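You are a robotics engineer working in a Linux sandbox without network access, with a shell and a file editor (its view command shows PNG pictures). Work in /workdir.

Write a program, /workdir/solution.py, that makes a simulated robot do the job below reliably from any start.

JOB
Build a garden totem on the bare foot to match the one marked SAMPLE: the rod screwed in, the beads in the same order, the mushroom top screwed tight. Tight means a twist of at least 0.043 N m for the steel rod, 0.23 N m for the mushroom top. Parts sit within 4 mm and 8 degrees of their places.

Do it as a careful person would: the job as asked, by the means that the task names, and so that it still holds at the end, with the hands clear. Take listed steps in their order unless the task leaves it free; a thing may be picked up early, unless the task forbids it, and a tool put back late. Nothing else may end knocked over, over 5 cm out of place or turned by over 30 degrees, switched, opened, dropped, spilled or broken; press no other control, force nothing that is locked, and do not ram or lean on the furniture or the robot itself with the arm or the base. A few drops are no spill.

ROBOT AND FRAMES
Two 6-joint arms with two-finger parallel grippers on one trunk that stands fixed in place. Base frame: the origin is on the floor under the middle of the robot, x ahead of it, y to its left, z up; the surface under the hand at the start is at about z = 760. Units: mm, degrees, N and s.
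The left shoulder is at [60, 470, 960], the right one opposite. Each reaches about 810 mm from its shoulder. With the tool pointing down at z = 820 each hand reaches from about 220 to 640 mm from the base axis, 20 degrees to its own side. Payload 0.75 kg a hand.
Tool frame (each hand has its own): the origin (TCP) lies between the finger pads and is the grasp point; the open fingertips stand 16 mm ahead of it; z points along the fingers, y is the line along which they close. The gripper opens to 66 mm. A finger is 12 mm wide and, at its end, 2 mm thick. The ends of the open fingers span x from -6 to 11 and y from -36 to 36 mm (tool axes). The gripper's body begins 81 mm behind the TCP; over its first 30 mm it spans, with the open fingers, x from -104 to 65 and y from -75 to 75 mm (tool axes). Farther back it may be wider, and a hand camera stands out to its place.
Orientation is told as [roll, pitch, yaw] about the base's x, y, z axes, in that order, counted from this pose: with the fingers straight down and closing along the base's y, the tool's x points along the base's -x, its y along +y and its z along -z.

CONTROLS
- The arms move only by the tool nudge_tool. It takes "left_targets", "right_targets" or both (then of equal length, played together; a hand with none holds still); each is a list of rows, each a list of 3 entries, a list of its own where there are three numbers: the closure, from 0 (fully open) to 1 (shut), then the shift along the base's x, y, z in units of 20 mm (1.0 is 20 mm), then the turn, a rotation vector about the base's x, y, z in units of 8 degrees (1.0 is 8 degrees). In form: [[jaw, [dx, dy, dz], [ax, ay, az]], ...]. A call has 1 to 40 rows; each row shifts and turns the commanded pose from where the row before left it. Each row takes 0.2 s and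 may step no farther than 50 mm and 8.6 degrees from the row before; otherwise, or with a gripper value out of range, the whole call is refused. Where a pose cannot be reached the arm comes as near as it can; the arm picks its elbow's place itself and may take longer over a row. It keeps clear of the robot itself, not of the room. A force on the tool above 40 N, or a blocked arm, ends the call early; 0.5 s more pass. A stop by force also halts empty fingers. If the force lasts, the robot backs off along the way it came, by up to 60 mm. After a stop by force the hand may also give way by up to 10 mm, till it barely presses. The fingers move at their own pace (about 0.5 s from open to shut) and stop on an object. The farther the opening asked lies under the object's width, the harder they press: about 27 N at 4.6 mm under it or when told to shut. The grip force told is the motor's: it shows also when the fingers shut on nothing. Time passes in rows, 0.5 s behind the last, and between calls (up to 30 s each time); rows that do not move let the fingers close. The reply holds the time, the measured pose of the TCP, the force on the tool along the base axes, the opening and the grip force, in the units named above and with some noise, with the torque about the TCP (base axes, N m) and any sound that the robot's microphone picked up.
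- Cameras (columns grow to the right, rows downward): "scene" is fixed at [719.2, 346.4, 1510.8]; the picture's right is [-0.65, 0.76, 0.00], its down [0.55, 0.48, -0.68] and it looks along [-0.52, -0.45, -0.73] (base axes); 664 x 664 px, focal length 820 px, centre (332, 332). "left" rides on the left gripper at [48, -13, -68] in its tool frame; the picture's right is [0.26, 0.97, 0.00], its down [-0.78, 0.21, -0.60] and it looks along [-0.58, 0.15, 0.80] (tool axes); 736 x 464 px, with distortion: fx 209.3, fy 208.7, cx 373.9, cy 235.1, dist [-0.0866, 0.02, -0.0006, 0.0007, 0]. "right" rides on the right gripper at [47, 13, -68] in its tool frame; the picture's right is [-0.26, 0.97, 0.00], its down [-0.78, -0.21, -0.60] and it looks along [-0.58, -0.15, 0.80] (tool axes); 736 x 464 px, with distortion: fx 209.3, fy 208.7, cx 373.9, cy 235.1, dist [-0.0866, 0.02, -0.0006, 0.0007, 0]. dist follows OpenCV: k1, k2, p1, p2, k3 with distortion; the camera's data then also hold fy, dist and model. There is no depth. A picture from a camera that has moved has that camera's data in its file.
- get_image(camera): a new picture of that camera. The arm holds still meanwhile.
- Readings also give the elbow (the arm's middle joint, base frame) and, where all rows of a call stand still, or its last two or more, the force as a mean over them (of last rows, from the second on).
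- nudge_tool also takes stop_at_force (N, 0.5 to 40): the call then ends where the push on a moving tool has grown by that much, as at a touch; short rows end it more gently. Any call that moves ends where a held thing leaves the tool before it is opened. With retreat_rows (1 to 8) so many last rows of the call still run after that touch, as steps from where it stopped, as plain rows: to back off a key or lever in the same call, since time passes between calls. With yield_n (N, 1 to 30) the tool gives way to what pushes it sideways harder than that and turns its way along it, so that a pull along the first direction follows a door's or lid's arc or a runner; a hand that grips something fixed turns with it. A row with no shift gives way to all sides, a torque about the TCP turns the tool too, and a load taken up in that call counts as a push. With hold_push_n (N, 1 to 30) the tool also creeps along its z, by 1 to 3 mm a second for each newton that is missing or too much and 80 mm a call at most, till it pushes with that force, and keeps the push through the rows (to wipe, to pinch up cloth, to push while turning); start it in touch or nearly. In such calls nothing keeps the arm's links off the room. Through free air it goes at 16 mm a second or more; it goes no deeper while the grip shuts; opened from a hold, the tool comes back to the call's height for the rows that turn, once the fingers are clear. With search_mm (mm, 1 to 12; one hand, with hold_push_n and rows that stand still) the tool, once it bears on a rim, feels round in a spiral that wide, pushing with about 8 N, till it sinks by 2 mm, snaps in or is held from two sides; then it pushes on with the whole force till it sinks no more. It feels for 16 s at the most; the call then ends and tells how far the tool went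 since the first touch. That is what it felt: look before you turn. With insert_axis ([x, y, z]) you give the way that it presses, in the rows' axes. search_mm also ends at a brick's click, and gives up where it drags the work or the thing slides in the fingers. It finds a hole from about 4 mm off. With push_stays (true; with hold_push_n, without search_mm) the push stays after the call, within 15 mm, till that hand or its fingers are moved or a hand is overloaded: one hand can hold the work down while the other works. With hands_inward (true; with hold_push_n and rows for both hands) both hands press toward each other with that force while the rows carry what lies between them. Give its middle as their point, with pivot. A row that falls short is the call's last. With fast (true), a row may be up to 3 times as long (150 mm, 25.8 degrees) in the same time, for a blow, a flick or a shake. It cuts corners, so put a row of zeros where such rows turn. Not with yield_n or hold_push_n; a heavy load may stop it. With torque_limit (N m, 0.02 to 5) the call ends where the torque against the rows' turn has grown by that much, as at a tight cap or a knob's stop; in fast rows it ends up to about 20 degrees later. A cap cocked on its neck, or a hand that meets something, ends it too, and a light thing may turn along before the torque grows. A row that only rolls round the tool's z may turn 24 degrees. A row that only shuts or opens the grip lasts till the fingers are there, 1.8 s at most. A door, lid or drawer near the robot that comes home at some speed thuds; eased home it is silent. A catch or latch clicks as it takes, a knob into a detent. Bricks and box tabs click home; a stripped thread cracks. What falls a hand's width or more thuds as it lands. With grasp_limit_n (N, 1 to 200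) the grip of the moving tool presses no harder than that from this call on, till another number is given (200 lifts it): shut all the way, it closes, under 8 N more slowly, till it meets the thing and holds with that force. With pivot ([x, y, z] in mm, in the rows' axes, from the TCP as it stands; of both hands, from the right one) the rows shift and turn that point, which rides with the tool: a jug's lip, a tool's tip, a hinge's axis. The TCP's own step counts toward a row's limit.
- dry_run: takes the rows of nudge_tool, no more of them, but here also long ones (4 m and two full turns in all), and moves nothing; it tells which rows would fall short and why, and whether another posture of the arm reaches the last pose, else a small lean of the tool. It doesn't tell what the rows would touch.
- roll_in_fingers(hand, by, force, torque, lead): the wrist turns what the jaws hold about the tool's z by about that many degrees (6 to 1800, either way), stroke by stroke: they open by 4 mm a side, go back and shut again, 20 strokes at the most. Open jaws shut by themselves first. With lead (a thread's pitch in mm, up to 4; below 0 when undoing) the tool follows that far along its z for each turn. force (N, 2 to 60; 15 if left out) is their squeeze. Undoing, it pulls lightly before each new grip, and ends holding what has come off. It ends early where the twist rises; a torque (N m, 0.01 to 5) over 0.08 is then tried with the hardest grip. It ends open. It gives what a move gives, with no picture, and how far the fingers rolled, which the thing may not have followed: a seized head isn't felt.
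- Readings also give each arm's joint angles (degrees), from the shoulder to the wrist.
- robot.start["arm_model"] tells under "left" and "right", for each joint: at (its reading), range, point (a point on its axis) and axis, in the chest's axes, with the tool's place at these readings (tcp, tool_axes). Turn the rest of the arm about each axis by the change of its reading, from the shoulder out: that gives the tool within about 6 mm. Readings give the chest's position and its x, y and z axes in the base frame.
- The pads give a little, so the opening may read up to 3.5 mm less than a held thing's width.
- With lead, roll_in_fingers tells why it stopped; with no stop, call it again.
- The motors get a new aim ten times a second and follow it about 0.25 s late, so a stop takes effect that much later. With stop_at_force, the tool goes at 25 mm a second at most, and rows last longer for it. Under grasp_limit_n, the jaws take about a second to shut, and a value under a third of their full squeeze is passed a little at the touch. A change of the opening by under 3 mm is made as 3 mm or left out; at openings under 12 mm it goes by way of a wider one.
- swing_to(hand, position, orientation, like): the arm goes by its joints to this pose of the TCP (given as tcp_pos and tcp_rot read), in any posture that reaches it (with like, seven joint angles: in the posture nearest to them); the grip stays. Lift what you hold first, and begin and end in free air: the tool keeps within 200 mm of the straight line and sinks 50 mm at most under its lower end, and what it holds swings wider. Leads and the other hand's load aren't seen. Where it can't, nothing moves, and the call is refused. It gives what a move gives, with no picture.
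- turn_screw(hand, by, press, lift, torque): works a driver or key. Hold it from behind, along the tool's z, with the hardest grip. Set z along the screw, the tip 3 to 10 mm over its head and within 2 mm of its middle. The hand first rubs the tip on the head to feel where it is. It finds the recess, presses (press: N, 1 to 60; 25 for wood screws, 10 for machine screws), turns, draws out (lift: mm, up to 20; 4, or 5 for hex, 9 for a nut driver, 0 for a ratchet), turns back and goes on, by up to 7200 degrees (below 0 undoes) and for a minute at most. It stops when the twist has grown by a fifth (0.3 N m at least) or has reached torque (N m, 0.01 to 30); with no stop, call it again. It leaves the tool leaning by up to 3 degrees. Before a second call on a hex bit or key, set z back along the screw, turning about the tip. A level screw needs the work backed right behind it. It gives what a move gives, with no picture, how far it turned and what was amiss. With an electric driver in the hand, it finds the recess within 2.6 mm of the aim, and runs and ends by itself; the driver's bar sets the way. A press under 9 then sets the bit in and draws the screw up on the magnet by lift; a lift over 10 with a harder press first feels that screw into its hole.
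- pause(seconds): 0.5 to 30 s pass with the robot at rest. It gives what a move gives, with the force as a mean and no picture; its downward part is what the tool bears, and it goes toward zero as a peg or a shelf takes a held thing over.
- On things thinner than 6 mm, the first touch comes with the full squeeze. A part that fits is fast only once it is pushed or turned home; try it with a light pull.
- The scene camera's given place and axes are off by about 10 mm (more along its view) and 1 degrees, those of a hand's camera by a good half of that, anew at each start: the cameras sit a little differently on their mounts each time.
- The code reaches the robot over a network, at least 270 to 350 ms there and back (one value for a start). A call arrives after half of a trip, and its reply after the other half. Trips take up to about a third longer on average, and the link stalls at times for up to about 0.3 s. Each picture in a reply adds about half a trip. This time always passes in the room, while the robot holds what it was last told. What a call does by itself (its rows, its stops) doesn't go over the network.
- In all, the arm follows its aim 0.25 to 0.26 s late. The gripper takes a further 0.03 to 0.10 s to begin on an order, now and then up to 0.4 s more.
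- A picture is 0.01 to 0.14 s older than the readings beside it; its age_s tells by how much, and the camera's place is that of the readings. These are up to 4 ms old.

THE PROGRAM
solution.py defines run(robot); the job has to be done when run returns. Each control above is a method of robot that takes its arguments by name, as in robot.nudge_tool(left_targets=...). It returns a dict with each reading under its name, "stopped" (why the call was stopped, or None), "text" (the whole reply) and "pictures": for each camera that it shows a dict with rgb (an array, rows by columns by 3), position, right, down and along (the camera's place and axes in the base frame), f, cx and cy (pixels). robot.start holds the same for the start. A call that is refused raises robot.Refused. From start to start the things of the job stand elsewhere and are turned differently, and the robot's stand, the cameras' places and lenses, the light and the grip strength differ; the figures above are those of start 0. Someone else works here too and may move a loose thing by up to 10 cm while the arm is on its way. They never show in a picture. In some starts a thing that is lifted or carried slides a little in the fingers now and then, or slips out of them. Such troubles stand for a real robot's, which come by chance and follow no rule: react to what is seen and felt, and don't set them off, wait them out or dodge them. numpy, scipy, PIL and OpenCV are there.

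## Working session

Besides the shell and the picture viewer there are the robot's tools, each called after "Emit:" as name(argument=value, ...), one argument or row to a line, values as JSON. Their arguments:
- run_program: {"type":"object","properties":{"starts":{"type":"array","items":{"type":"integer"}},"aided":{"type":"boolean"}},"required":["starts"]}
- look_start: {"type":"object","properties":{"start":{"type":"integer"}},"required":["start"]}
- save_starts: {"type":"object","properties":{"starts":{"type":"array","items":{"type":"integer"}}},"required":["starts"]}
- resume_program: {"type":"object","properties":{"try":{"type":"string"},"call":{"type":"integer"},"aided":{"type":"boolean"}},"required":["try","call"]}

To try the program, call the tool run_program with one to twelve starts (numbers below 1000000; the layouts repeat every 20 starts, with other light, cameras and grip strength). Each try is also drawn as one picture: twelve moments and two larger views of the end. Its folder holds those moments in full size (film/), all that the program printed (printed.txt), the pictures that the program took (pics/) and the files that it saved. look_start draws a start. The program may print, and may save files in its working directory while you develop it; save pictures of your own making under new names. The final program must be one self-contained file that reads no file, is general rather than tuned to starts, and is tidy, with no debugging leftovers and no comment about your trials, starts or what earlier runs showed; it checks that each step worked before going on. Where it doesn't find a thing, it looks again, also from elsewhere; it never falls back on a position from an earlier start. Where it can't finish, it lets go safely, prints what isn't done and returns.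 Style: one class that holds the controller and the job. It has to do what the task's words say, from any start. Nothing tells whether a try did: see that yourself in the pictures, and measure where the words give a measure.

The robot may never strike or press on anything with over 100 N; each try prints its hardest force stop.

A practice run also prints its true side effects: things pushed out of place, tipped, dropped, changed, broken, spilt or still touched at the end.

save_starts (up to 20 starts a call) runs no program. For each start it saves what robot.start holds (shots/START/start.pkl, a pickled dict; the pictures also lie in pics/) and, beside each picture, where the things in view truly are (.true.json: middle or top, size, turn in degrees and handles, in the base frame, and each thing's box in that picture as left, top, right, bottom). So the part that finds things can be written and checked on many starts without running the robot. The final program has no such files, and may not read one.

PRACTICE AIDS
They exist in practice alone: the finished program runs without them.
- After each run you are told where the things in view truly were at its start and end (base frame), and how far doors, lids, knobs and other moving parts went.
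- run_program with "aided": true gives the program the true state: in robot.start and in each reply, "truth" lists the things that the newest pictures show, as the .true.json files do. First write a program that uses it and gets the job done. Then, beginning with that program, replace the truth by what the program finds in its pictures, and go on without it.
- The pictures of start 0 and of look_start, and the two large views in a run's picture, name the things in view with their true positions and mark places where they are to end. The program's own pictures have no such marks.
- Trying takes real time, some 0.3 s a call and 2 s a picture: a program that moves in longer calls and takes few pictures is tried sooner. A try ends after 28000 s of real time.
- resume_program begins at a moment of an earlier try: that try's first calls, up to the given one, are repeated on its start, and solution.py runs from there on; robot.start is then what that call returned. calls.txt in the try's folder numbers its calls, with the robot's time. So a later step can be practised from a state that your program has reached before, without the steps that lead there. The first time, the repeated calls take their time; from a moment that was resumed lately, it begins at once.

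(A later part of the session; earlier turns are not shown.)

Emit:
run_program(
  starts=[216,236,256,210,230,231,232,233,234,235,237,238],
  aided=true,
)

```text
start 216: the program ran to its end; ended at 1090 s after 566 calls; force stops 0; side effects: none; picture: runs/035_start216/film.png
truly, at the start (base frame, mm): blue bead middle [392.0, -211.0, 775.0], turned 66.0 degrees; yellow bead middle [591.0, -32.0, 778.0], turned -83.0 degrees; green bead middle [401.0, -43.0, 788.0], turned -156.0 degrees; pink bead middle [432.0, 75.0, 778.0], turned 106.0 degrees; purple bead middle [353.0, 85.0, 773.0], turned 170.0 degrees; steel rod middle [515.0, -35.0, 842.0], turned -90.0 degrees; mushroom top middle [542.0, 201.0, 790.0], turned 13.0 degrees; sample totem middle [557.0, -135.0, 866.0], turned -90.0 degrees; totem board middle [495.0, 50.0, 780.0], turned -90.0 degrees; bare totem foot middle [525.0, 50.0, 785.0], turned -90.0 degrees
truly, at the end (base frame, mm): blue bead middle [526.0, 50.0, 815.0], turned 39.0 degrees; yellow bead middle [527.0, 51.0, 838.0], turned -33.0 degrees; green bead middle [526.0, 51.0, 863.0], turned -168.0 degrees; pink bead middle [526.0, 51.0, 889.0], turned 85.0 degrees; purple bead middle [527.0, 51.0, 909.0], turned 128.0 degrees; mushroom top middle [526.0, 51.0, 942.0], turned -86.0 degrees
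320 Trouble: the yellow bead doesn't go in
455 Trouble: stopped in row 6 (left hand): the held thing left the tool; the commanded pose is now the measured one

start 236: the program ran to its end; ended at 1282 s after 745 calls; force stops 0; side effects: none; picture: runs/035_start236/film.png
truly, at the start (base frame, mm): blue bead middle [392.0, -211.0, 775.0], turned 66.0 degrees; yellow bead middle [591.0, -32.0, 778.0], turned -83.0 degrees; green bead middle [401.0, -43.0, 788.0], turned -156.0 degrees; pink bead middle [432.0, 75.0, 778.0], turned 106.0 degrees; purple bead middle [353.0, 85.0, 773.0], turned 170.0 degrees; steel rod middle [515.0, -35.0, 842.0], turned -90.0 degrees; mushroom top middle [542.0, 201.0, 790.0], turned 13.0 degrees; sample totem middle [557.0, -135.0, 866.0], turned -90.0 degrees; totem board middle [495.0, 50.0, 780.0], turned -90.0 degrees; bare totem foot middle [525.0, 50.0, 785.0], turned -90.0 degrees
truly, at the end (base frame, mm): blue bead middle [526.0, 50.0, 815.0], turned 33.0 degrees; yellow bead middle [525.0, 50.0, 838.0], turned -29.0 degrees; green bead middle [526.0, 50.0, 863.0], turned -143.0 degrees; pink bead middle [526.0, 51.0, 889.0], turned 87.0 degrees; purple bead middle [526.0, 51.0, 909.0], turned 130.0 degrees; mushroom top middle [526.0, 51.0, 942.0], turned -62.0 degrees
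247 Trouble: the blue bead doesn't go in
327 Trouble: the blue bead doesn't go in
446 Trouble: the yellow bead doesn't go in

start 256: the program ran to its end; ended at 886 s after 445 calls; force stops 0; side effects: none; picture: runs/035_start256/film.png
truly, at the start (base frame, mm): blue bead middle [392.0, -211.0, 775.0], turned 66.0 degrees; yellow bead middle [591.0, -32.0, 778.0], turned -83.0 degrees; green bead middle [401.0, -43.0, 788.0], turned -156.0 degrees; pink bead middle [432.0, 75.0, 778.0], turned 106.0 degrees; purple bead middle [353.0, 85.0, 773.0], turned 170.0 degrees; steel rod middle [515.0, -35.0, 842.0], turned -90.0 degrees; mushroom top middle [542.0, 201.0, 790.0], turned 13.0 degrees; sample totem middle [557.0, -135.0, 866.0], turned -90.0 degrees; totem board middle [495.0, 50.0, 780.0], turned -90.0 degrees; bare totem foot middle [525.0, 50.0, 785.0], turned -90.0 degrees
truly, at the end (base frame, mm): blue bead middle [525.0, 51.0, 815.0], turned -146.0 degrees; yellow bead middle [526.0, 50.0, 838.0], turned -36.0 degrees; green bead middle [525.0, 51.0, 863.0], turned -142.0 degrees; pink bead middle [525.0, 51.0, 889.0], turned 86.0 degrees; purple bead middle [524.0, 50.0, 909.0], turned 128.0 degrees; mushroom top middle [525.0, 51.0, 942.0], turned -67.0 degrees

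start 210: the program ran to its end; ended at 770 s after 410 calls; force stops 0; side effects: none; picture: runs/035_start210/film.png
truly, at the start (base frame, mm): blue bead middle [306.0, -134.0, 785.0], turned 2.0 degrees; yellow bead middle [425.0, 201.0, 773.0], turned 107.0 degrees; green bead middle [470.0, -150.0, 788.0], turned -137.0 degrees; pink bead middle [267.0, 134.0, 773.0], turned 167.0 degrees; purple bead middle [416.0, 123.0, 783.0], turned -10.0 degrees; steel rod middle [415.0, -135.0, 842.0], turned -90.0 degrees; mushroom top middle [298.0, -27.0, 790.0], turned -89.0 degrees; sample totem middle [457.0, -235.0, 866.0], turned -90.0 degrees; bare totem foot middle [425.0, -50.0, 785.0], turned -90.0 degrees; totem board middle [395.0, -50.0, 780.0], turned -90.0 degrees; painted plate middle [699.0, -118.0, 771.0], turned -90.0 degrees; phone middle [659.0, 183.0, 765.0], turned -126.0 degrees
truly, at the end (base frame, mm): blue bead middle [426.0, -51.0, 815.0], turned 15.0 degrees; yellow bead middle [426.0, -51.0, 838.0], turned -7.0 degrees; green bead middle [425.0, -51.0, 863.0], turned -56.0 degrees; pink bead middle [425.0, -50.0, 889.0], turned -47.0 degrees; purple bead middle [426.0, -52.0, 909.0], turned -19.0 degrees; mushroom top middle [425.0, -50.0, 942.0], turned -147.0 degrees; sample totem middle [457.0, -235.0, 866.0], turned -90.0 degrees

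start 230: the program ran to its end; ended at 816 s after 478 calls; force stops 0; side effects: none; picture: runs/035_start230/film.png
truly, at the start (base frame, mm): blue bead middle [306.0, -134.0, 785.0], turned 2.0 degrees; yellow bead middle [425.0, 201.0, 773.0], turned 107.0 degrees; green bead middle [470.0, -150.0, 788.0], turned -137.0 degrees; pink bead middle [267.0, 134.0, 773.0], turned 167.0 degrees; purple bead middle [416.0, 123.0, 783.0], turned -10.0 degrees; steel rod middle [415.0, -135.0, 842.0], turned -90.0 degrees; mushroom top middle [298.0, -27.0, 790.0], turned -89.0 degrees; bare totem foot middle [425.0, -50.0, 785.0], turned -90.0 degrees; totem board middle [395.0, -50.0, 780.0], turned -90.0 degrees; dusty tile middle [605.0, -700.0, 763.0], turned -104.0 degrees
truly, at the end (base frame, mm): blue bead middle [425.0, -49.0, 815.0], turned 18.0 degrees; yellow bead middle [427.0, -50.0, 838.0], turned -8.0 degrees; green bead middle [427.0, -49.0, 863.0], turned -55.0 degrees; pink bead middle [427.0, -50.0, 889.0], turned -39.0 degrees; purple bead middle [426.0, -49.0, 909.0], turned -20.0 degrees; mushroom top middle [426.0, -50.0, 942.0], turned 173.0 degrees; sample totem middle [458.0, -235.0, 866.0], turned -90.0 degrees
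truly, parts that move: phone side button slides from 0 (shut) to 1 (open) mm: -0 at the start, -0 to -0 on the way, -0 at the end

start 231: the program ran to its end; ended at 1006 s after 502 calls; force stops 0; side effects: none; picture: runs/035_start231/film.png
truly, at the start (base frame, mm): blue bead middle [376.0, -123.0, 783.0], turned 149.0 degrees; yellow bead middle [515.0, 275.0, 768.0], turned 118.0 degrees; green bead middle [408.0, -205.0, 788.0], turned -90.0 degrees; pink bead middle [436.0, 148.0, 778.0], turned 105.0 degrees; purple bead middle [439.0, 23.0, 783.0], turned 107.0 degrees; steel rod middle [515.0, -85.0, 842.0], turned -90.0 degrees; mushroom top middle [540.0, 128.0, 790.0], turned -49.0 degrees; sample totem middle [557.0, -185.0, 866.0], turned -90.0 degrees; bare totem foot middle [525.0, 0.0, 785.0], turned -90.0 degrees; totem board middle [495.0, 0.0, 780.0], turned -90.0 degrees
truly, at the end (base frame, mm): blue bead middle [527.0, 1.0, 815.0], turned -152.0 degrees; yellow bead middle [525.0, 1.0, 838.0], turned -17.0 degrees; green bead middle [526.0, 1.0, 863.0], turned -176.0 degrees; pink bead middle [526.0, 1.0, 889.0], turned -140.0 degrees; purple bead middle [526.0, 1.0, 909.0], turned 63.0 degrees; mushroom top middle [526.0, 1.0, 942.0], turned -152.0 degrees

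start 232: the program ran to its end; ended at 721 s after 396 calls; force stops 0; side effects: none; picture: runs/035_start232/film.png
truly, at the start (base frame, mm): blue bead middle [323.0, 215.0, 782.0], turned 130.0 degrees; yellow bead middle [344.0, 96.0, 778.0], turned 158.0 degrees; green bead middle [351.0, -105.0, 788.0], turned -94.0 degrees; pink bead middle [559.0, 347.0, 774.0], turned -3.0 degrees; purple bead middle [430.0, -81.0, 783.0], turned -153.0 degrees; steel rod middle [465.0, 15.0, 842.0], turned -90.0 degrees; mushroom top middle [518.0, 209.0, 790.0], turned 74.0 degrees; sample totem middle [507.0, -85.0, 866.0], turned -90.0 degrees; bare totem foot middle [475.0, 100.0, 785.0], turned -90.0 degrees; totem board middle [445.0, 100.0, 780.0], turned -90.0 degrees
truly, at the end (base frame, mm): blue bead middle [475.0, 100.0, 815.0], turned -87.0 degrees; yellow bead middle [476.0, 99.0, 838.0], turned 174.0 degrees; green bead middle [475.0, 100.0, 863.0], turned -68.0 degrees; pink bead middle [475.0, 99.0, 889.0], turned -96.0 degrees; purple bead middle [475.0, 99.0, 909.0], turned -162.0 degrees; mushroom top middle [475.0, 99.0, 942.0], turned -11.0 degrees

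start 233: the program ran to its end; ended at 1142 s after 543 calls; force stops 0; side effects: none; picture: runs/035_start233/film.png
truly, at the start (base frame, mm): blue bead middle [520.0, -38.0, 785.0], turned 10.0 degrees; yellow bead middle [451.0, 124.0, 768.0], turned 1.0 degrees; green bead middle [511.0, -130.0, 788.0], turned 46.0 degrees; pink bead middle [417.0, -93.0, 776.0], turned 41.0 degrees; purple bead middle [584.0, -288.0, 773.0], turned 37.0 degrees; steel rod middle [672.0, -156.0, 842.0], turned -45.0 degrees; mushroom top middle [346.0, 50.0, 780.0], turned -104.0 degrees; totem board middle [598.0, -110.0, 780.0], turned -45.0 degrees; bare totem foot middle [619.0, -88.0, 785.0], turned -45.0 degrees
truly, at the end (base frame, mm): blue bead middle [619.0, -88.0, 815.0], turned 46.0 degrees; yellow bead middle [619.0, -88.0, 838.0], turned 177.0 degrees; green bead middle [619.0, -88.0, 863.0], turned 111.0 degrees; pink bead middle [619.0, -87.0, 889.0], turned 176.0 degrees; purple bead middle [619.0, -88.0, 909.0], turned 20.0 degrees; steel rod middle [619.0, -88.0, 862.0], turned -36.0 degrees; mushroom top middle [619.0, -88.0, 942.0], turned 143.0 degrees

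start 234: the program ran to its end; ended at 884 s after 442 calls; force stops 0; side effects: none; picture: runs/035_start234/film.png
truly, at the start (base frame, mm): blue bead middle [372.0, -32.0, 781.0], turned 61.0 degrees; yellow bead middle [373.0, 318.0, 768.0], turned -120.0 degrees; green bead middle [463.0, -209.0, 778.0], turned 92.0 degrees; pink bead middle [437.0, 138.0, 778.0], turned -8.0 degrees; purple bead middle [404.0, -162.0, 783.0], turned 52.0 degrees; steel rod middle [515.0, -35.0, 842.0], turned -90.0 degrees; mushroom top middle [530.0, 200.0, 790.0], turned 168.0 degrees; sample totem middle [557.0, -135.0, 866.0], turned -90.0 degrees; totem board middle [495.0, 50.0, 780.0], turned -90.0 degrees; bare totem foot middle [525.0, 50.0, 785.0], turned -90.0 degrees
truly, at the end (base frame, mm): blue bead middle [527.0, 50.0, 815.0], turned 168.0 degrees; yellow bead middle [527.0, 50.0, 838.0], turned 8.0 degrees; green bead middle [526.0, 51.0, 863.0], turned 6.0 degrees; pink bead middle [525.0, 51.0, 889.0], turned 31.0 degrees; purple bead middle [525.0, 51.0, 909.0], turned 67.0 degrees; mushroom top middle [526.0, 51.0, 942.0], turned 58.0 degrees

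start 235: the program ran to its end; ended at 745 s after 423 calls; force stops 0; side effects: none; picture: runs/035_start235/film.png
truly, at the start (base frame, mm): blue bead middle [270.0, -115.0, 781.0], turned 17.0 degrees; yellow bead middle [418.0, 150.0, 778.0], turned 135.0 degrees; green bead middle [477.0, -33.0, 788.0], turned -153.0 degrees; pink bead middle [465.0, 260.0, 778.0], turned 30.0 degrees; purple bead middle [498.0, 128.0, 783.0], turned 85.0 degrees; steel rod middle [415.0, -35.0, 842.0], turned -90.0 degrees; mushroom top middle [309.0, 10.0, 790.0], turned -51.0 degrees; sample totem middle [457.0, -135.0, 866.0], turned -90.0 degrees; bare totem foot middle [425.0, 50.0, 785.0], turned -90.0 degrees; totem board middle [395.0, 50.0, 780.0], turned -90.0 degrees
truly, at the end (base frame, mm): blue bead middle [425.0, 48.0, 815.0], turned 78.0 degrees; yellow bead middle [425.0, 48.0, 838.0], turned 167.0 degrees; green bead middle [425.0, 48.0, 863.0], turned -180.0 degrees; pink bead middle [425.0, 48.0, 889.0], turned 12.0 degrees; purple bead middle [425.0, 48.0, 909.0], turned 137.0 degrees; mushroom top middle [425.0, 49.0, 942.0], turned -113.0 degrees
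201 Trouble: stopped in row 5 (left hand): the held thing left the tool; the commanded pose is now the measured one
373 Trouble: the left arm doesn't get where it should

start 237: the program ran to its end; ended at 887 s after 455 calls; force stops 0; side effects: none; picture: runs/035_start237/film.png
truly, at the start (base frame, mm): blue bead middle [380.0, -9.0, 785.0], turned -143.0 degrees; yellow bead middle [561.0, 151.0, 776.0], turned -71.0 degrees; green bead middle [370.0, -108.0, 788.0], turned -104.0 degrees; pink bead middle [340.0, 303.0, 773.0], turned 85.0 degrees; purple bead middle [366.0, 98.0, 783.0], turned 127.0 degrees; steel rod middle [465.0, -35.0, 842.0], turned -90.0 degrees; mushroom top middle [436.0, 251.0, 790.0], turned -152.0 degrees; sample totem middle [507.0, -135.0, 866.0], turned -90.0 degrees; bare totem foot middle [475.0, 50.0, 785.0], turned -90.0 degrees; totem board middle [445.0, 50.0, 780.0], turned -90.0 degrees
truly, at the end (base frame, mm): blue bead middle [475.0, 50.0, 815.0], turned -161.0 degrees; yellow bead middle [476.0, 51.0, 838.0], turned -83.0 degrees; green bead middle [475.0, 50.0, 863.0], turned -87.0 degrees; pink bead middle [475.0, 50.0, 889.0], turned -38.0 degrees; purple bead middle [475.0, 50.0, 909.0], turned 134.0 degrees; mushroom top middle [476.0, 50.0, 942.0], turned 157.0 degrees

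start 238: the program ran to its end; ended at 982 s after 562 calls; force stops 0; side effects: none; picture: runs/035_start238/film.png
truly, at the start (base frame, mm): blue bead middle [295.0, -80.0, 785.0], turned 80.0 degrees; yellow bead middle [365.0, 55.0, 778.0], turned 179.0 degrees; green bead middle [474.0, -141.0, 788.0], turned 84.0 degrees; pink bead middle [349.0, 211.0, 768.0], turned -41.0 degrees; purple bead middle [264.0, 96.0, 773.0], turned 149.0 degrees; steel rod middle [415.0, -135.0, 842.0], turned -90.0 degrees; mushroom top middle [566.0, 131.0, 781.0], turned -69.0 degrees; sample totem middle [457.0, -235.0, 866.0], turned -90.0 degrees; bare totem foot middle [425.0, -50.0, 785.0], turned -90.0 degrees; totem board middle [395.0, -50.0, 780.0], turned -90.0 degrees; painted plate middle [699.0, -118.0, 771.0], turned -90.0 degrees
truly, at the end (base frame, mm): blue bead middle [425.0, -49.0, 815.0], turned 71.0 degrees; yellow bead middle [426.0, -50.0, 838.0], turned 168.0 degrees; green bead middle [426.0, -50.0, 863.0], turned -179.0 degrees; pink bead middle [426.0, -50.0, 889.0], turned 177.0 degrees; purple bead middle [427.0, -50.0, 909.0], turned 108.0 degrees; mushroom top middle [426.0, -50.0, 942.0], turned -97.0 degrees; sample totem middle [457.0, -235.0, 866.0], turned -90.0 degrees
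truly, parts that move: phone side button slides from 0 (shut) to 1 (open) mm: -0 at the start, -0 to -0 on the way, -0 at the end
190 Trouble: the blue bead doesn't show on the totem
399 Trouble: the purple bead doesn't go in
```

```bash
cd /workdir; python3 src/stats.py 035; ls runs/035_start216
```

```text
210 st:(3.1) rod[n13 sp 6.1/0.0 end 1:0.12 0:0.14 f200] pi:a2 top[n8 sp 5.0/0.7 end 59:-0.44 12:-0.42 f19]
216 st:(3.2) rod[n24 sp 4.2/1.2 end 0:0.06 0:0.19 f200] bl:a2 ye:a5H!(-6.8,2.1,11.8) gr:a2 pu:(2.3,12.9) mu:a2P2! top[n15 sp 5.0/0.2 end 23:-0.29 21:-0.27 f19]
230 st:(3.2) rod[n12 sp 5.4/0.0 end 0:0.08 0:0.01 f200] ye:(1.7,0.7,1.4,8.1) pi:a2(2.0,8.6) top[n8 sp 5.0/1.3 end 101:-0.36 11:-0.43 f19]
231 st:(3.0) rod[n29 sp 5.8/0.0 end 0:0.30 0:0.23 f200] mu:H top[n17 sp 5.0/0.9 end 91:-0.33 12:-0.29 f19]
232 st:(3.3) rod[n10 sp 3.7/0.6 end 237:0.11 2:0.07 f200] pu:(2.7,10.4) top[n8 sp 4.8/0.0 end 65:-0.40 10:-0.41 f19]
233 st:(3.0) rod[n30 sp 4.6/0.0 end 0:0.24 0:0.23 f200] ye:a3P2D top[n25 sp 5.0/1.2 end 18:-0.36 10:-0.42 f19]
234 st:(3.1) rod[n24 sp 5.4/0.0 end 0:0.17 0:0.16 f200] pu:(1.6,12.8) top[n15 sp 4.8/0.4 end 82:-0.31 1:-0.13 f19]
235 st:(3.1) rod[n12 sp 5.0/0.0 end -2:-0.05 1:0.11 f200] ye:a2P2! top[n7 sp 5.0/4.4/0.3 end 52:-0.38 28:-0.44 f19]!
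236 st:(3.2) rod[n24 sp 4.4/0.8 end 1:0.09 0:0.07 f200] bl:a2H!!(1.0,-3.6,1.5,-6.8,-2.4,-3.3,-1.1,-0.2,-1.1,-1.2,0.8,11.4) ye:H!(0.5,1.1,-0.7,-0.6,1.6,-2.8,-0.1,9.3) gr:a2 top[n15 sp 5.0/0.9 end 34:-0.15 18:-0.35 f19]
237 st:(3.0) rod[n22 sp 4.0/0.2 end 0:0.08 0:0.08 f200] bl:(2.7,13.5) top[n15 sp 4.9/0.2 end 20:-0.22 2:-0.25 f19]
238 st:(3.1) rod[n13 sp 5.6/0.0 end 0:0.09 0:0.08 f200] bl:! pu:!(-8.3,-8.2,1.5,-4.6,2.7,2.9,8.3) mu:a4P3DD top[n8 sp 4.2/0.9 end 56:-0.37 35:-0.54 f19]
256 st:(3.4) rod[n23 sp 4.9/0.0 end 0:0.18 0:0.08 f200] gr:a2 top[n15 sp 4.7/0.5 end 27:-0.16 24:-0.33 f19]
calls.txt
film
film.png
log.txt
pics
printed.txt
solution.py
views.pkl
```

```bash
cd /workdir; awk '$1>=205 && $1<=345' runs/035_start216/log.txt | cut -c1-260
```

```text
 208   446   look right q0.38 at [-133.9 -264.3   11.2] dq [ 0.   0.1 -0.1 -1.   0.2  2.8] foot [0. 0.] cpu 0.3 | gr [ 0.1  6.6 -1. ] t12/0 q0.49
 208   446   approach blue bead 0.20 -> pose([-134.7 -264.7   10.7] z[0.17, 0.62, -0.77]) | true [-133. -261.    5.] t0 y66
 210   450   pick_up blue bead -> right | true [-133. -265.   43.] t0 y66
 212   457   look right q0.51 at [ -1.9  -3.9 213.5] dq [-0.   0.1 -0.2 -1.3  0.2  2.9] foot [-0.1 -0.2] cpu 0.2 | mu [ 0.1  0.6 -0.6] t0/0 q0.73
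 212   457      held blue bead est [ -0.1  -1.9 206.7] t0 true [  1.  -2. 207.] t1 y39 foot [ 0.  0. 15.] t0 y-91 w 48.4
 214   459   look right q0.51 at [ -2.6  -4.2 188.8] dq [-0.   0.2 -0.2 -1.3  0.   2.8] foot [-0.1 -0.1] cpu 0.2 | mu [ 0.   0.3 -0.6] t0/0 q0.69
 214   459      held blue bead est [ -0.8  -2.3 182. ] t0 true [  0.  -3. 183.] t0 y39 foot [ 0.  0. 15.] t0 y-91 w 48.4
 226   475      sink -1.4/-1 0.9/0 2.6/1 -0.8/1 0.7/0 2.2/1 -4.0/2 -2.2/-2
 227   475   look right q0.51 at [ -3.   -2.9 171.8] dq [-0.   0.2 -0.3 -1.3 -0.   2.8] foot [-0.2 -0.1] cpu 0.3 | ye [-0.2  0.2 -0.2] t0/0 q0.58; mu [ 0.   0.5 -0.6] t0/0 q0.66
 227   475      held blue bead est [ -1.3  -1.  165. ] t0 true [  0.  -2. 166.] t1 y39 foot [ 0.  0. 15.] t0 y-91 w 48.4
 227   475   touch got 14.0 end [ -1.3  -1.1 150. ] true [  0.  -2. 166.] t1 y39 foot [ 0.  0. 15.] t0 y-91
 230   485   let_go right 199.00 -> None 
 231   485   look right q0.47 at [ -2.2  -3.6 201. ] dq [-0.   0.2 -0.3 -1.3 -0.   2.8] foot [-0.5 -0.4] cpu 0.3 | mu [ 0.   0.5 -0.6] t0/0 q0.69
 231   485   height_on_totem view blue bead -> -0.71 | true [-1. -2. 45.] t0 y38
 231   485 == STEP add yellow bead
 231   485   grasp yellow bead right pose pose([ 65.8 -81.8   7.8] z[-0.0, 0.0, 1.0] q0.58) true [ 66. -82.   8.] t0 y-83 q [ 46.9  67.4  37.2 -35.   50.9  59.8] lean 39 lack 6.1 ease -2.6
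 234   492   look right q0.41 at [ 58.7 -88.4 167.4] dq [ 0.   0.1 -0.3 -1.3 -0.   3. ] foot [0. 0.] cpu 0.1 | 
 236   496   look right q0.44 at [ 65.  -81.5  90.3] dq [-0.   0.2 -0.3 -1.6 -0.1  3.1] foot [-0.6 -0.2] cpu 0.3 | ye [ 0.3 -0.  -0.5] t0/0 q0.58
 238   498   look right q0.33 at [ 63.8 -82.1  46.2] dq [-0.1  0.1 -0.3 -1.3 -0.1  2.9] foot [-0.1 -0. ] cpu 0.5 | ye [-0.1  0.1  0.2] t0/0 q0.50
 240   501   look right q0.25 at [ 62.8 -83.2  20.2] dq [-0.1  0.1 -0.2 -1.1  0.   2.8] foot [-0.7 -0.5] cpu 0.4 | 
 240   501   approach yellow bead 0.20 -> None | true [ 66. -82.   8.] t0 y-83
 242   506   look right q0.49 at [  -5.1 -159.6  257.1] dq [-0.   0.1 -0.2 -1.1  0.1  2.9] foot [-0.2 -0.1] cpu 0.5 | ye [ 0.1 -0.5 -0.4] t0/0 q0.61; pi [ 0.7 -0.2 -0.5] t0/0 q0.61; mu [ 1.   0.4 -0.5] t0/0 q0.72
 242   506   view_spot [ 65.9 -81.9   0. ] 300 0.09 -> view 
 242   506   grasp yellow bead right pose pose([ 66.1 -82.5   7.6] z[-0.0, -0.0, 1.0] q0.61) true [ 66. -82.   8.] t0 y-83 q [ 47.   67.8  36.4 -35.1  51.8  60.3] lean 39 lack 6.3 ease -2.6
 245   515   look right q0.47 at [ 54.8 -88.4 163.7] dq [ 0.  -0.  -0.2 -1.1  0.2  2.8] foot [0. 0.] cpu 0.1 | 
 247   518   look right q0.40 at [ 62.1 -85.2  79.2] dq [-0.1  0.1 -0.2 -1.2  0.   2.9] foot [-0.6 -0.4] cpu 0.3 | ye [ 0.1  0.1 -0.4] t0/0 q0.58
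 249   520   look right q0.30 at [ 62.6 -83.1  44.4] dq [-0.1  0.  -0.2 -1.2  0.   2.8] foot [-0.   0.2] cpu 0.5 | ye [-0.2  0.2  0.1] t0/0 q0.48
 252   524   look right q0.27 at [ 63.3 -81.6  19.3] dq [-0.1  0.  -0.2 -1.1  0.1  2.7] foot [0.2 0.1] cpu 0.4 | 
 252   524   approach yellow bead 0.20 -> None | true [ 66. -82.   8.] t0 y-83
 254   530   look right q0.48 at [  -4.1 -159.7  256.5] dq [-0.   0.  -0.1 -1.1  0.1  3. ] foot [-0.2 -0.1] cpu 0.4 | ye [ 0.2 -0.6 -0.4] t0/0 q0.60; pi [ 0.7 -0.3 -0.6] t0/0 q0.56; mu [ 0.9 -0.  -0.5] t0/0 q0.72
 254   530   view_spot [ 65.8 -81.8   0. ] 300 0.09 -> view 
 254   530   grasp yellow bead right pose pose([ 66.2 -82.6   7.6] z[-0.0, -0.0, 1.0] q0.60) true [ 66. -82.   8.] t0 y-83 q [ 47.   67.7  36.6 -35.2  51.6  60.3] lean 40 lack 6.3 ease -2.6
 257   538   look right q0.47 at [ 55.6 -88.8 160.4] dq [ 0.1 -0.1 -0.2 -1.2  0.2  2.9] foot [0. 0.] cpu 0.1 | 
 259   541   look right q0.41 at [ 62.7 -84.9  79.9] dq [-0.1 -0.  -0.1 -1.1  0.1  2.8] foot [-0.6 -0.1] cpu 0.3 | ye [-0.2  0.3 -0.2] t0/0 q0.57
 261   543   look right q0.28 at [ 61.1 -85.5  38.3] dq [-0.1 -0.  -0.1 -1.2 -0.   2.8] foot [-0.   0.1] cpu 0.5 | ye [-0.1  0.2  0.1] t0/0 q0.43
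 263   546   look right q0.22 at [ 63.5 -81.8  19.7] dq [-0.1  0.  -0.1 -1.1  0.   2.9] foot [-0.4 -0.8] cpu 0.4 | 
 263   546   approach yellow bead 0.30 -> None | true [ 66. -82.   8.] t0 y-83
 265   551   look right q0.49 at [  -5.8 -158.6  258.7] dq [-0.   0.  -0.1 -1.2  0.2  3.1] foot [-0.2 -0.1] cpu 0.5 | ye [-0.  -0.6 -0.4] t0/0 q0.58; pi [ 0.9 -0.5 -0.5] t0/0 q0.59; mu [ 1.1  0.2 -0.5] t0/0 q0.72
 265   551   view_spot [ 65.9 -81.8   0. ] 300 0.09 -> view 
 265   551   grasp yellow bead right pose pose([ 66.  -82.6   7.6] z[-0.0, -0.0, 1.0] q0.58) true [ 66. -82.   8.] t0 y-83 q [ 47.   67.7  36.8 -35.3  51.5  60.4] lean 39 lack 6.4 ease -2.6
 268   560   look right q0.44 at [ 56.9 -86.6 166.4] dq [ 0.  -0.1 -0.1 -1.2  0.2  3. ] foot [0. 0.] cpu 0.1 | 
 270   563   look right q0.44 at [ 64.3 -83.4  85.3] dq [-0.  -0.  -0.1 -1.4  0.   3. ] foot [-0.6 -0.4] cpu 0.3 | ye [ 0.1  0.2 -0.3] t0/0 q0.55
 272   565   look right q0.31 at [ 64.2 -82.8  45. ] dq [-0.1  0.  -0.1 -1.3  0.   3. ] foot [-0.1  0.1] cpu 0.5 | ye [-0.2  0.2  0.2] t0/0 q0.47
 275   569   look right q0.25 at [ 62.9 -82.1  20.6] dq [-0.1 -0.  -0.1 -1.2  0.1  2.9] foot [-0.1  0.3] cpu 0.5 | 
 275   569   approach yellow bead 0.30 -> None | true [ 66. -82.   8.] t0 y-83
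 277   575   look right q0.49 at [  -1.3 -157.1  259.7] dq [-0.  -0.  -0.  -1.2  0.1  3.1] foot [-0.3 -0.1] cpu 0.4 | ye [ 0.1 -0.5 -0.5] t0/0 q0.63; pi [ 0.7 -0.3 -0.6] t0/0 q0.64; mu [ 1.   0.2 -0.5] t0/0 q0.73
 277   575   view_spot [ 65.8 -81.8   0. ] 300 0.09 -> view 
 277   575   grasp yellow bead right pose pose([ 66.1 -82.5   7.5] z[-0.0, -0.0, 1.0] q0.63) true [ 66. -82.   8.] t0 y-83 q [ 47.   67.8  36.5 -35.1  51.8  60.3] lean 39 lack 6.4 ease -2.6
 280   583   look right q0.33 at [ 57.6 -85.7 170.3] dq [ 0.  -0.1 -0.1 -1.3  0.2  3. ] foot [0. 0.] cpu 0.1 | 
 282   587   look right q0.45 at [ 65.2 -81.7  88.8] dq [ 0.   0.  -0.  -1.6  0.   3.2] foot [-0.6 -0.3] cpu 0.3 | ye [ 0.2 -0.  -0.5] t0/0 q0.58
 284   589   look right q0.37 at [ 66.2 -81.5  52.3] dq [-0.1 -0.  -0.  -1.5 -0.1  3.1] foot [-0.6 -1. ] cpu 0.3 | ye [ 0.2 -0.1 -0.1] t0/0 q0.48
 288   594   look right q0.29 at [ 63.7 -82.6  21.2] dq [-0.1 -0.1 -0.  -1.3 -0.   3. ] foot [0.2 0. ] cpu 0.5 | ye [ 1.   0.2 -0.1] t0/0 q0.33
 288   594   approach yellow bead 0.45 -> pose([ 64.1 -81.9  20.6] z[0.64, 0.01, -0.77]) | true [ 66. -82.   8.] t0 y-83
 290   599   pick_up yellow bead -> right | true [ 68. -83.  47.] t0 y-83
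 292   603   look right q0.47 at [  2.1   0.3 209.8] dq [-0.1 -0.  -0.  -1.2  0.1  2.9] foot [-0.4 -0.3] cpu 0.2 | mu [ 0.2  0.7 -0.6] t0/0 q0.75
 292   603      held yellow bead est [  3.2   1.7 196.6] t0 true [  4.   2. 196.] t1 y-35 foot [ 0. -1. 15.] t0 y-91 w 52.6
 294   606   look right q0.51 at [  2.3  -1.2 188.7] dq [-0.1 -0.  -0.  -1.2  0.   2.8] foot [-0.3 -0.5] cpu 0.3 | mu [ 0.3  1.3 -0.9] t0/0 q0.65
 294   606      held yellow bead est [  3.5   0.1 175.5] t0 true [  5.   1. 175.] t1 y-35 foot [ 0. -1. 15.] t0 y-91 w 52.6
 301   615      sink 5.5/1 6.9/1
 302   615   look right q0.49 at [  2.2  -1.5 191.5] dq [-0.1 -0.  -0.  -1.2  0.   2.8] foot [-0.4 -0.4] cpu 0.2 | mu [ 0.1  0.7 -0.5] t0/0 q0.68
 302   615      held yellow bead est [  3.4  -0.2 178.3] t0 true [  5.   0. 178.] t1 y-35 foot [ 0. -1. 15.] t0 y-91 w 52.6
 302   615   touch got -6.8 end [  3.5  -0.1 170.8] true [  5.   0. 178.] t1 y-35 foot [ 0. -1. 15.] t0 y-91
 304   618   look right q0.47 at [  1.   -2.  216.3] dq [-0.1 -0.  -0.  -1.2  0.   2.8] foot [-0.4 -0.2] cpu 0.2 | mu [ 0.1  0.7 -0.5] t0/0 q0.76
 304   618      held yellow bead est [  2.1  -0.7 203.1] t0 true [  4.   0. 203.] t1 y-35 foot [ 0. -1. 15.] t0 y-91 w 52.6
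 306   620   look right q0.50 at [  1.1  -2.7 190.9] dq [-0.1 -0.  -0.  -1.2  0.   2.8] foot [-0.3 -0.5] cpu 0.2 | mu [ 0.   0.6 -0.5] t0/0 q0.67
 306   620      held yellow bead est [  2.2  -1.4 177.7] t0 true [  3.  -1. 178.] t0 y-35 foot [ 0. -1. 15.] t0 y-91 w 52.6
 317   635      sink -1.3/1 1.2/0 2.4/0 3.1/1 5.1/2 6.0/3
 318   635   look right q0.52 at [  0.5  -0.4 182.6] dq [-0.1  0.  -0.1 -1.2  0.   2.8] foot [-0.3 -0.4] cpu 0.2 | mu [ 0.2  0.7 -0.6] t0/0 q0.69
 318   635      held yellow bead est [  1.7   1.  169.4] t0 true [  3.   1. 169.] t6 y-33 foot [ 0. -1. 15.] t0 y-91 w 52.6
 318   635   touch got 2.1 end [  1.8   1.1 161.9] true [  3.   1. 169.] t6 y-33 foot [ 0. -1. 15.] t0 y-91
 320   637   look right q0.52 at [  0.8  -1.1 202.5] dq [-0.1  0.  -0.  -1.2 -0.   2.8] foot [-0.3 -0.5] cpu 0.3 | mu [ 0.1  0.5 -0.6] t0/0 q0.73
 320   637      held yellow bead est [  1.9   0.1 189.3] t0 true [  3.   0. 189.] t7 y-33 foot [ 0. -1. 15.] t0 y-91 w 52.6
 320   637      hold changed pose([ 7.2 -0.  11.2] z[-0.64, -0.0, -0.77]) -> pose([ 7.4 -0.1 11.3] z[-0.73, 0.01, -0.69] q0.44) est [  1.9  -0.  189.2]
 320   637 PRINT Trouble: the yellow bead doesn't go in
 321   640   recover -> None 
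 323   642   look right q0.47 at [ -0.9  -2.5 205.7] dq [-0.1 -0.  -0.  -1.2  0.   2.9] foot [-0.3 -0. ] cpu 0.2 | mu [ 0.5  0.4 -0.6] t0/0 q0.69
 323   642      held yellow bead est [  1.1  -0.1 192.6] t0 true [  2.   1. 193.] t0 y-33 foot [ 0. -1. 15.] t0 y-91 w 52.6
 325   644   look right q0.49 at [ -1.4  -2.4 190.1] dq [-0.  -0.  -0.  -1.3  0.   2.9] foot [-0.4 -0.2] cpu 0.2 | mu [ 0.2  1.3 -0.7] t0/0 q0.68
 325   644      held yellow bead est [  0.6  -0.  177. ] t0 true [  2.   0. 177.] t1 y-33 foot [ 0. -1. 15.] t0 y-91 w 52.6
 335   658      sink 1.6/0 2.5/1 -0.4/2 -2.8/0 -0.0/-1 2.1/-2 1.1/2 0.1/4
 336   658   look right q0.50 at [ -2.1  -2.6 172.8] dq [-0.  -0.   0.  -1.3  0.   2.9] foot [-0.3 -0.1] cpu 0.2 | mu [-0.9  0.8 -0.6] t0/0 q0.66
 336   658      held yellow bead est [ -0.   -0.2 159.7] t0 true [  1.   0. 160.] t1 y-34 foot [ 0.  0. 15.] t0 y-91 w 52.5
 336   658   touch got 11.8 end [  0.   -0.2 152.2] true [  1.   0. 160.] t1 y-34 foot [ 0.  0. 15.] t0 y-91
 339   666   let_go right 199.00 -> None 
 340   666   look right q0.42 at [ -0.4  -3.2 200. ] dq [-0.  -0.1  0.  -1.3 -0.   2.9] foot [-0.2 -0. ] cpu 0.3 | mu [-0.8  0.8 -0.7] t0/0 q0.65
 340   666   height_on_totem view yellow bead -> 0.94 | true [ 1.  0. 68.] t0 y-33
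 340   666 == STEP add green bead
 340   666   grasp green bead left pose pose([-123.9  -86.4   17. ] z[0.13, -0.17, 0.98] q0.49) true [-124.  -93.   18.] t0 y-156 q [-54.2  50.4  63.8  -4.6  47.3  -4.5] lean 31 lack 0.0 ease 1.0
 344   680   look left q0.43 at [-124.1  -87.4   89.2] dq [-0.6 -0.2  0.1  3.9 -1.   4. ] foot [-0.4  0.2] cpu 0.3 | gr [-0.6 -0.3 -0.5] t0/0 q0.49
 344   680   approach green bead 0.20 -> None | true [-124.  -93.   18.] t0 y-156
 344   680   grasp green bead left pose pose([-124.6  -93.3   17.5] z[-0.0, 0.01, 1.0] q0.49) true [-124.  -93.   18.] t0 y-156 q [-58.7  50.2  65.6  14.1  44.3 -45.1] lean 24 lack 0.0 ease 0.9
```

```bash
cd /workdir; awk '$1>=195 && $1<=380' runs/035_start236/log.txt | grep -v "  look" | cut -c1-200
```

```text
 200   421   stroke h142.0 f200 False Tz 0.07 turn 0 [ 0.  0. 92.] t0 y-88 foot [ 0.  0. 15.] t0 y-91 Fz [-13.9   7.2   1.2]
 200   421 == STEP add blue bead
 200   421   grasp blue bead right pose pose([-133.2 -259.9    5.2] z[-0.0, 0.0, 1.0] q0.54) true [-133. -261.    5.] t0 y66 q [ 47.6  52.   70.3 -20.4  92.5 150.9] lean 40 lack 0.0 ease 0.6
 210   443   approach blue bead 0.20 -> None | true [-133. -261.    5.] t0 y66
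 212   450   view_spot [-137.9 -257.9    0. ] 300 0.09 -> view 
 212   450   grasp blue bead right pose pose([-133.5 -261.     5. ] z[-0.0, 0.0, 1.0] q0.67) true [-133. -261.    5.] t0 y66 q [  21.7   27.8  122.6   81.8   34.8 -132.4] lean 39 lack 0.0 ease 0.5
 220   464   approach blue bead 0.20 -> pose([-135.  -265.4   11.3] z[0.11, 0.63, -0.77]) | true [-133. -261.    5.] t0 y66
 222   469   pick_up blue bead -> right | true [-132. -261.   43.] t0 y66
 224   475      held blue bead est [ -2.2   1.4 200.2] t0 true [  0.   2. 200.] t0 y34 foot [ 0.  0. 15.] t0 y-91 w 47.9
 226   478      held blue bead est [  0.4  -1.4 178.6] t0 true [  3.  -1. 178.] t0 y34 foot [ 0.  0. 15.] t0 y-91 w 47.9
 234   489      sink -0.5/0 -0.6/-1 1.8/0 2.3/1 4.3/-1 6.8/6
 235   489      held blue bead est [  1.    0.6 178. ] t0 true [  3.   1. 178.] t1 y34 foot [ 0.  0. 16.] t0 y-91 w 47.9
 235   489   touch got 1.0 end [  1.1   0.8 163. ] true [  3.   1. 178.] t1 y34 foot [ 0.  0. 16.] t0 y-91
 237   491      held blue bead est [  2.5   0.6 197.8] t0 true [  5.   1. 197.] t1 y34 foot [ 0.  0. 15.] t0 y-91 w 47.9
 239   494      held blue bead est [  2.3  -2.1 184.6] t0 true [  5.  -2. 179.] t0 y33 foot [ 0.  0. 15.] t0 y-91 w 47.9
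 244   501      sink 0.9/0 3.2/1 5.3/5 7.4/7
 245   501      held blue bead est [  0.3   1.7 182.6] t0 true [  3.   2. 177.] t1 y33 foot [ 1.  0. 16.] t1 y-91 w 47.9
 245   501   touch got -3.6 end [  0.4   1.8 167.6] true [  3.   2. 177.] t1 y33 foot [ 1.  0. 16.] t1 y-91
 247   503      held blue bead est [  2.7   0.6 200.2] t0 true [  5.   1. 195.] t0 y33 foot [ 1.  0. 15.] t0 y-91 w 47.9
 247   503      hold changed pose([1.6 0.  6.9] z[-0.64, 0.0, -0.77]) -> pose([ 4.8  0.3 10.6] z[-0.65, -0.01, -0.76] q0.36) est [  2.5   0.8 195.3]
 247   503 PRINT Trouble: the blue bead doesn't go in
 248   506   recover -> None 
 250   508      held blue bead est [  0.6  -1.  200.8] t0 true [  4.  -1. 200.] t1 y33 foot [ 1.  0. 15.] t0 y-91 w 47.9
 252   510      held blue bead est [  0.7  -1.  185.1] t0 true [  4.  -1. 184.] t1 y33 foot [ 1.  0. 15.] t0 y-91 w 47.9
 259   520      sink 1.3/0 3.6/-2 1.3/0 2.6/-2 4.3/1 6.3/4
 260   520      held blue bead est [ -0.3   0.7 177.5] t0 true [  3.   1. 177.] t1 y33 foot [ 1.  0. 15.] t0 y-91 w 47.9
 260   520   touch got 1.5 end [ -0.3   0.8 162.5] true [  3.   1. 177.] t1 y33 foot [ 1.  0. 15.] t0 y-91
 262   522      held blue bead est [  0.9   0.9 199.8] t0 true [  4.   1. 199.] t1 y33 foot [ 1.  0. 15.] t0 y-91 w 47.9
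 264   525      held blue bead est [  1.6  -1.  183.4] t0 true [  5.  -1. 182.] t1 y33 foot [ 1.  0. 15.] t0 y-91 w 47.9
 269   532      sink 4.2/-2 6.5/0
 270   532      held blue bead est [  2.3  -0.9 185.8] t0 true [  5.   0. 185.] t1 y33 foot [ 1.  0. 15.] t0 y-91 w 47.9
 270   532   touch got -6.8 end [  2.3  -0.8 170.8] true [  5.   0. 185.] t1 y33 foot [ 1.  0. 15.] t0 y-91
 272   534      held blue bead est [  2.7   0.1 206.3] t0 true [  6.   1. 205.] t1 y33 foot [ 1.  0. 15.] t0 y-91 w 47.9
 274   537      held blue bead est [  1.6  -1.6 178.1] t0 true [  6.   0. 179.] t0 y33 foot [ 1.  0. 15.] t0 y-91 w 47.9
 283   549      sink -0.5/0 1.9/0 4.3/0 6.2/0
 284   549      held blue bead est [  2.7  -1.7 181.4] t0 true [  7.   1. 182.] t1 y33 foot [ 1.  0. 15.] t0 y-91 w 47.9
 284   549   touch got -2.4 end [  2.7  -1.7 166.4] true [  7.   1. 182.] t1 y33 foot [ 1.  0. 15.] t0 y-91
 286   552      held blue bead est [  3.9  -0.1 205.1] t0 true [  7.   0. 204.] t1 y33 foot [ 1.  0. 15.] t0 y-91 w 47.9
 288   554      held blue bead est [  2.3  -2.7 184.1] t0 true [  4.  -4. 181.] t1 y33 foot [ 1.  0. 15.] t0 y-91 w 47.9
 294   563      sink 1.7/1 3.1/3 5.1/8 7.2/9
 295   563      held blue bead est [  3.   -0.4 182.3] t0 true [  4.  -2. 179.] t1 y33 foot [ 1.  1. 16.] t1 y-91 w 47.9
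 295   563   touch got -3.3 end [  3.1  -0.2 167.3] true [  4.  -2. 179.] t1 y33 foot [ 1.  1. 16.] t1 y-91
 297   565      held blue bead est [  1.1  -2.3 200.8] t0 true [  5.  -2. 200.] t1 y34 foot [ 1.  1. 15.] t0 y-90 w 47.9
 299   568      held blue bead est [  2.   -1.3 185.1] t0 true [  8.  -3. 184.] t1 y33 foot [ 1.  1. 15.] t0 y-90 w 47.9
 309   581      sink 1.5/2 1.4/2 3.1/2 5.1/1 7.0/3
 310   581      held blue bead est [  2.6  -0.6 180.1] t0 true [  8.  -2. 179.] t1 y33 foot [ 1.  1. 15.] t0 y-90 w 47.9
 310   581   touch got -1.1 end [  2.7  -0.5 165.1] true [  8.  -2. 179.] t1 y33 foot [ 1.  1. 15.] t0 y-90
 312   584      held blue bead est [  4.9  -3.2 199.5] t0 true [  8.  -3. 198.] t1 y33 foot [ 1.  1. 15.] t0 y-90 w 47.9
 314   586      held blue bead est [  1.8  -0.9 182.4] t0 true [  3.   1. 181.] t0 y33 foot [ 1.  1. 15.] t0 y-90 w 47.9
 324   600      sink -0.6/0 0.0/0 2.1/0 4.3/0 6.1/2
 325   600      held blue bead est [  2.7  -0.2 179.2] t0 true [  4.   2. 178.] t1 y33 foot [ 1.  1. 15.] t0 y-90 w 47.9
 325   600   touch got -0.2 end [  2.7  -0.2 164.2] true [  4.   2. 178.] t1 y33 foot [ 1.  1. 15.] t0 y-90
 327   602      held blue bead est [  0.8   1.9 198.3] t0 true [  4.   3. 197.] t1 y33 foot [ 1.  1. 15.] t0 y-90 w 47.9
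 327   602 PRINT Trouble: the blue bead doesn't go in
 328   605   recover -> None 
 330   606      held blue bead est [  2.4  -2.2 200.5] t0 true [  6.  -2. 199.] t1 y33 foot [ 1.  1. 15.] t0 y-90 w 47.9
 332   609      held blue bead est [  2.9   0.1 190.6] t0 true [  6.   1. 190.] t1 y33 foot [ 1.  1. 15.] t0 y-90 w 47.9
 342   622      sink -1.6/-2 0.8/-1 3.7/0 5.1/1 7.1/3
 343   622      held blue bead est [  1.8   0.9 180.1] t0 true [  5.   1. 179.] t1 y33 foot [ 1.  1. 15.] t0 y-90 w 47.9
 343   622   touch got -1.1 end [  2.    1.  165.1] true [  5.   1. 179.] t1 y33 foot [ 1.  1. 15.] t0 y-90
 345   625      held blue bead est [  2.2   1.4 200.7] t0 true [  6.   2. 200.] t1 y33 foot [ 1.  1. 15.] t0 y-90 w 47.9
 347   628      held blue bead est [  0.7   0.7 180.8] t0 true [  4.   1. 180.] t0 y33 foot [ 1.  1. 15.] t0 y-90 w 47.9
 357   641      sink 1.1/0 1.2/1 3.1/2 5.2/2 7.0/6
 358   641      held blue bead est [  3.4  -0.2 180.2] t0 true [  7.   0. 179.] t1 y33 foot [ 1.  1. 15.] t0 y-90 w 47.9
 358   641   touch got -1.2 end [  3.5  -0.  165.2] true [  7.   0. 179.] t1 y33 foot [ 1.  1. 15.] t0 y-90
 360   644      held blue bead est [  4.3   0.7 200. ] t0 true [  8.   1. 199.] t1 y33 foot [ 1.  1. 15.] t0 y-90 w 47.9
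 362   646      held blue bead est [  1.9  -1.  180.2] t0 true [  7.   1. 181.] t0 y33 foot [ 1.  1. 15.] t0 y-90 w 47.9
 371   658      sink -2.7/1 3.6/-2 1.2/4 3.4/8 5.5/1 7.3/7
 372   658      held blue bead est [  2.4   0.3 178.2] t0 true [  7.   3. 179.] t1 y33 foot [ 1.  1. 15.] t0 y-90 w 47.9
 372   658   touch got 0.8 end [  2.5   0.4 163.2] true [  7.   3. 179.] t1 y33 foot [ 1.  1. 15.] t0 y-90
 374   661      held blue bead est [  5.9   0.4 197.2] t0 true [ 10.   1. 196.] t0 y33 foot [ 1.  1. 15.] t0 y-90 w 47.9
 376   663      held blue bead est [  3.7  -2.7 182.1] t0 true [  6.  -4. 179.] t0 y33 foot [ 1.  1. 15.] t0 y-90 w 47.9
```

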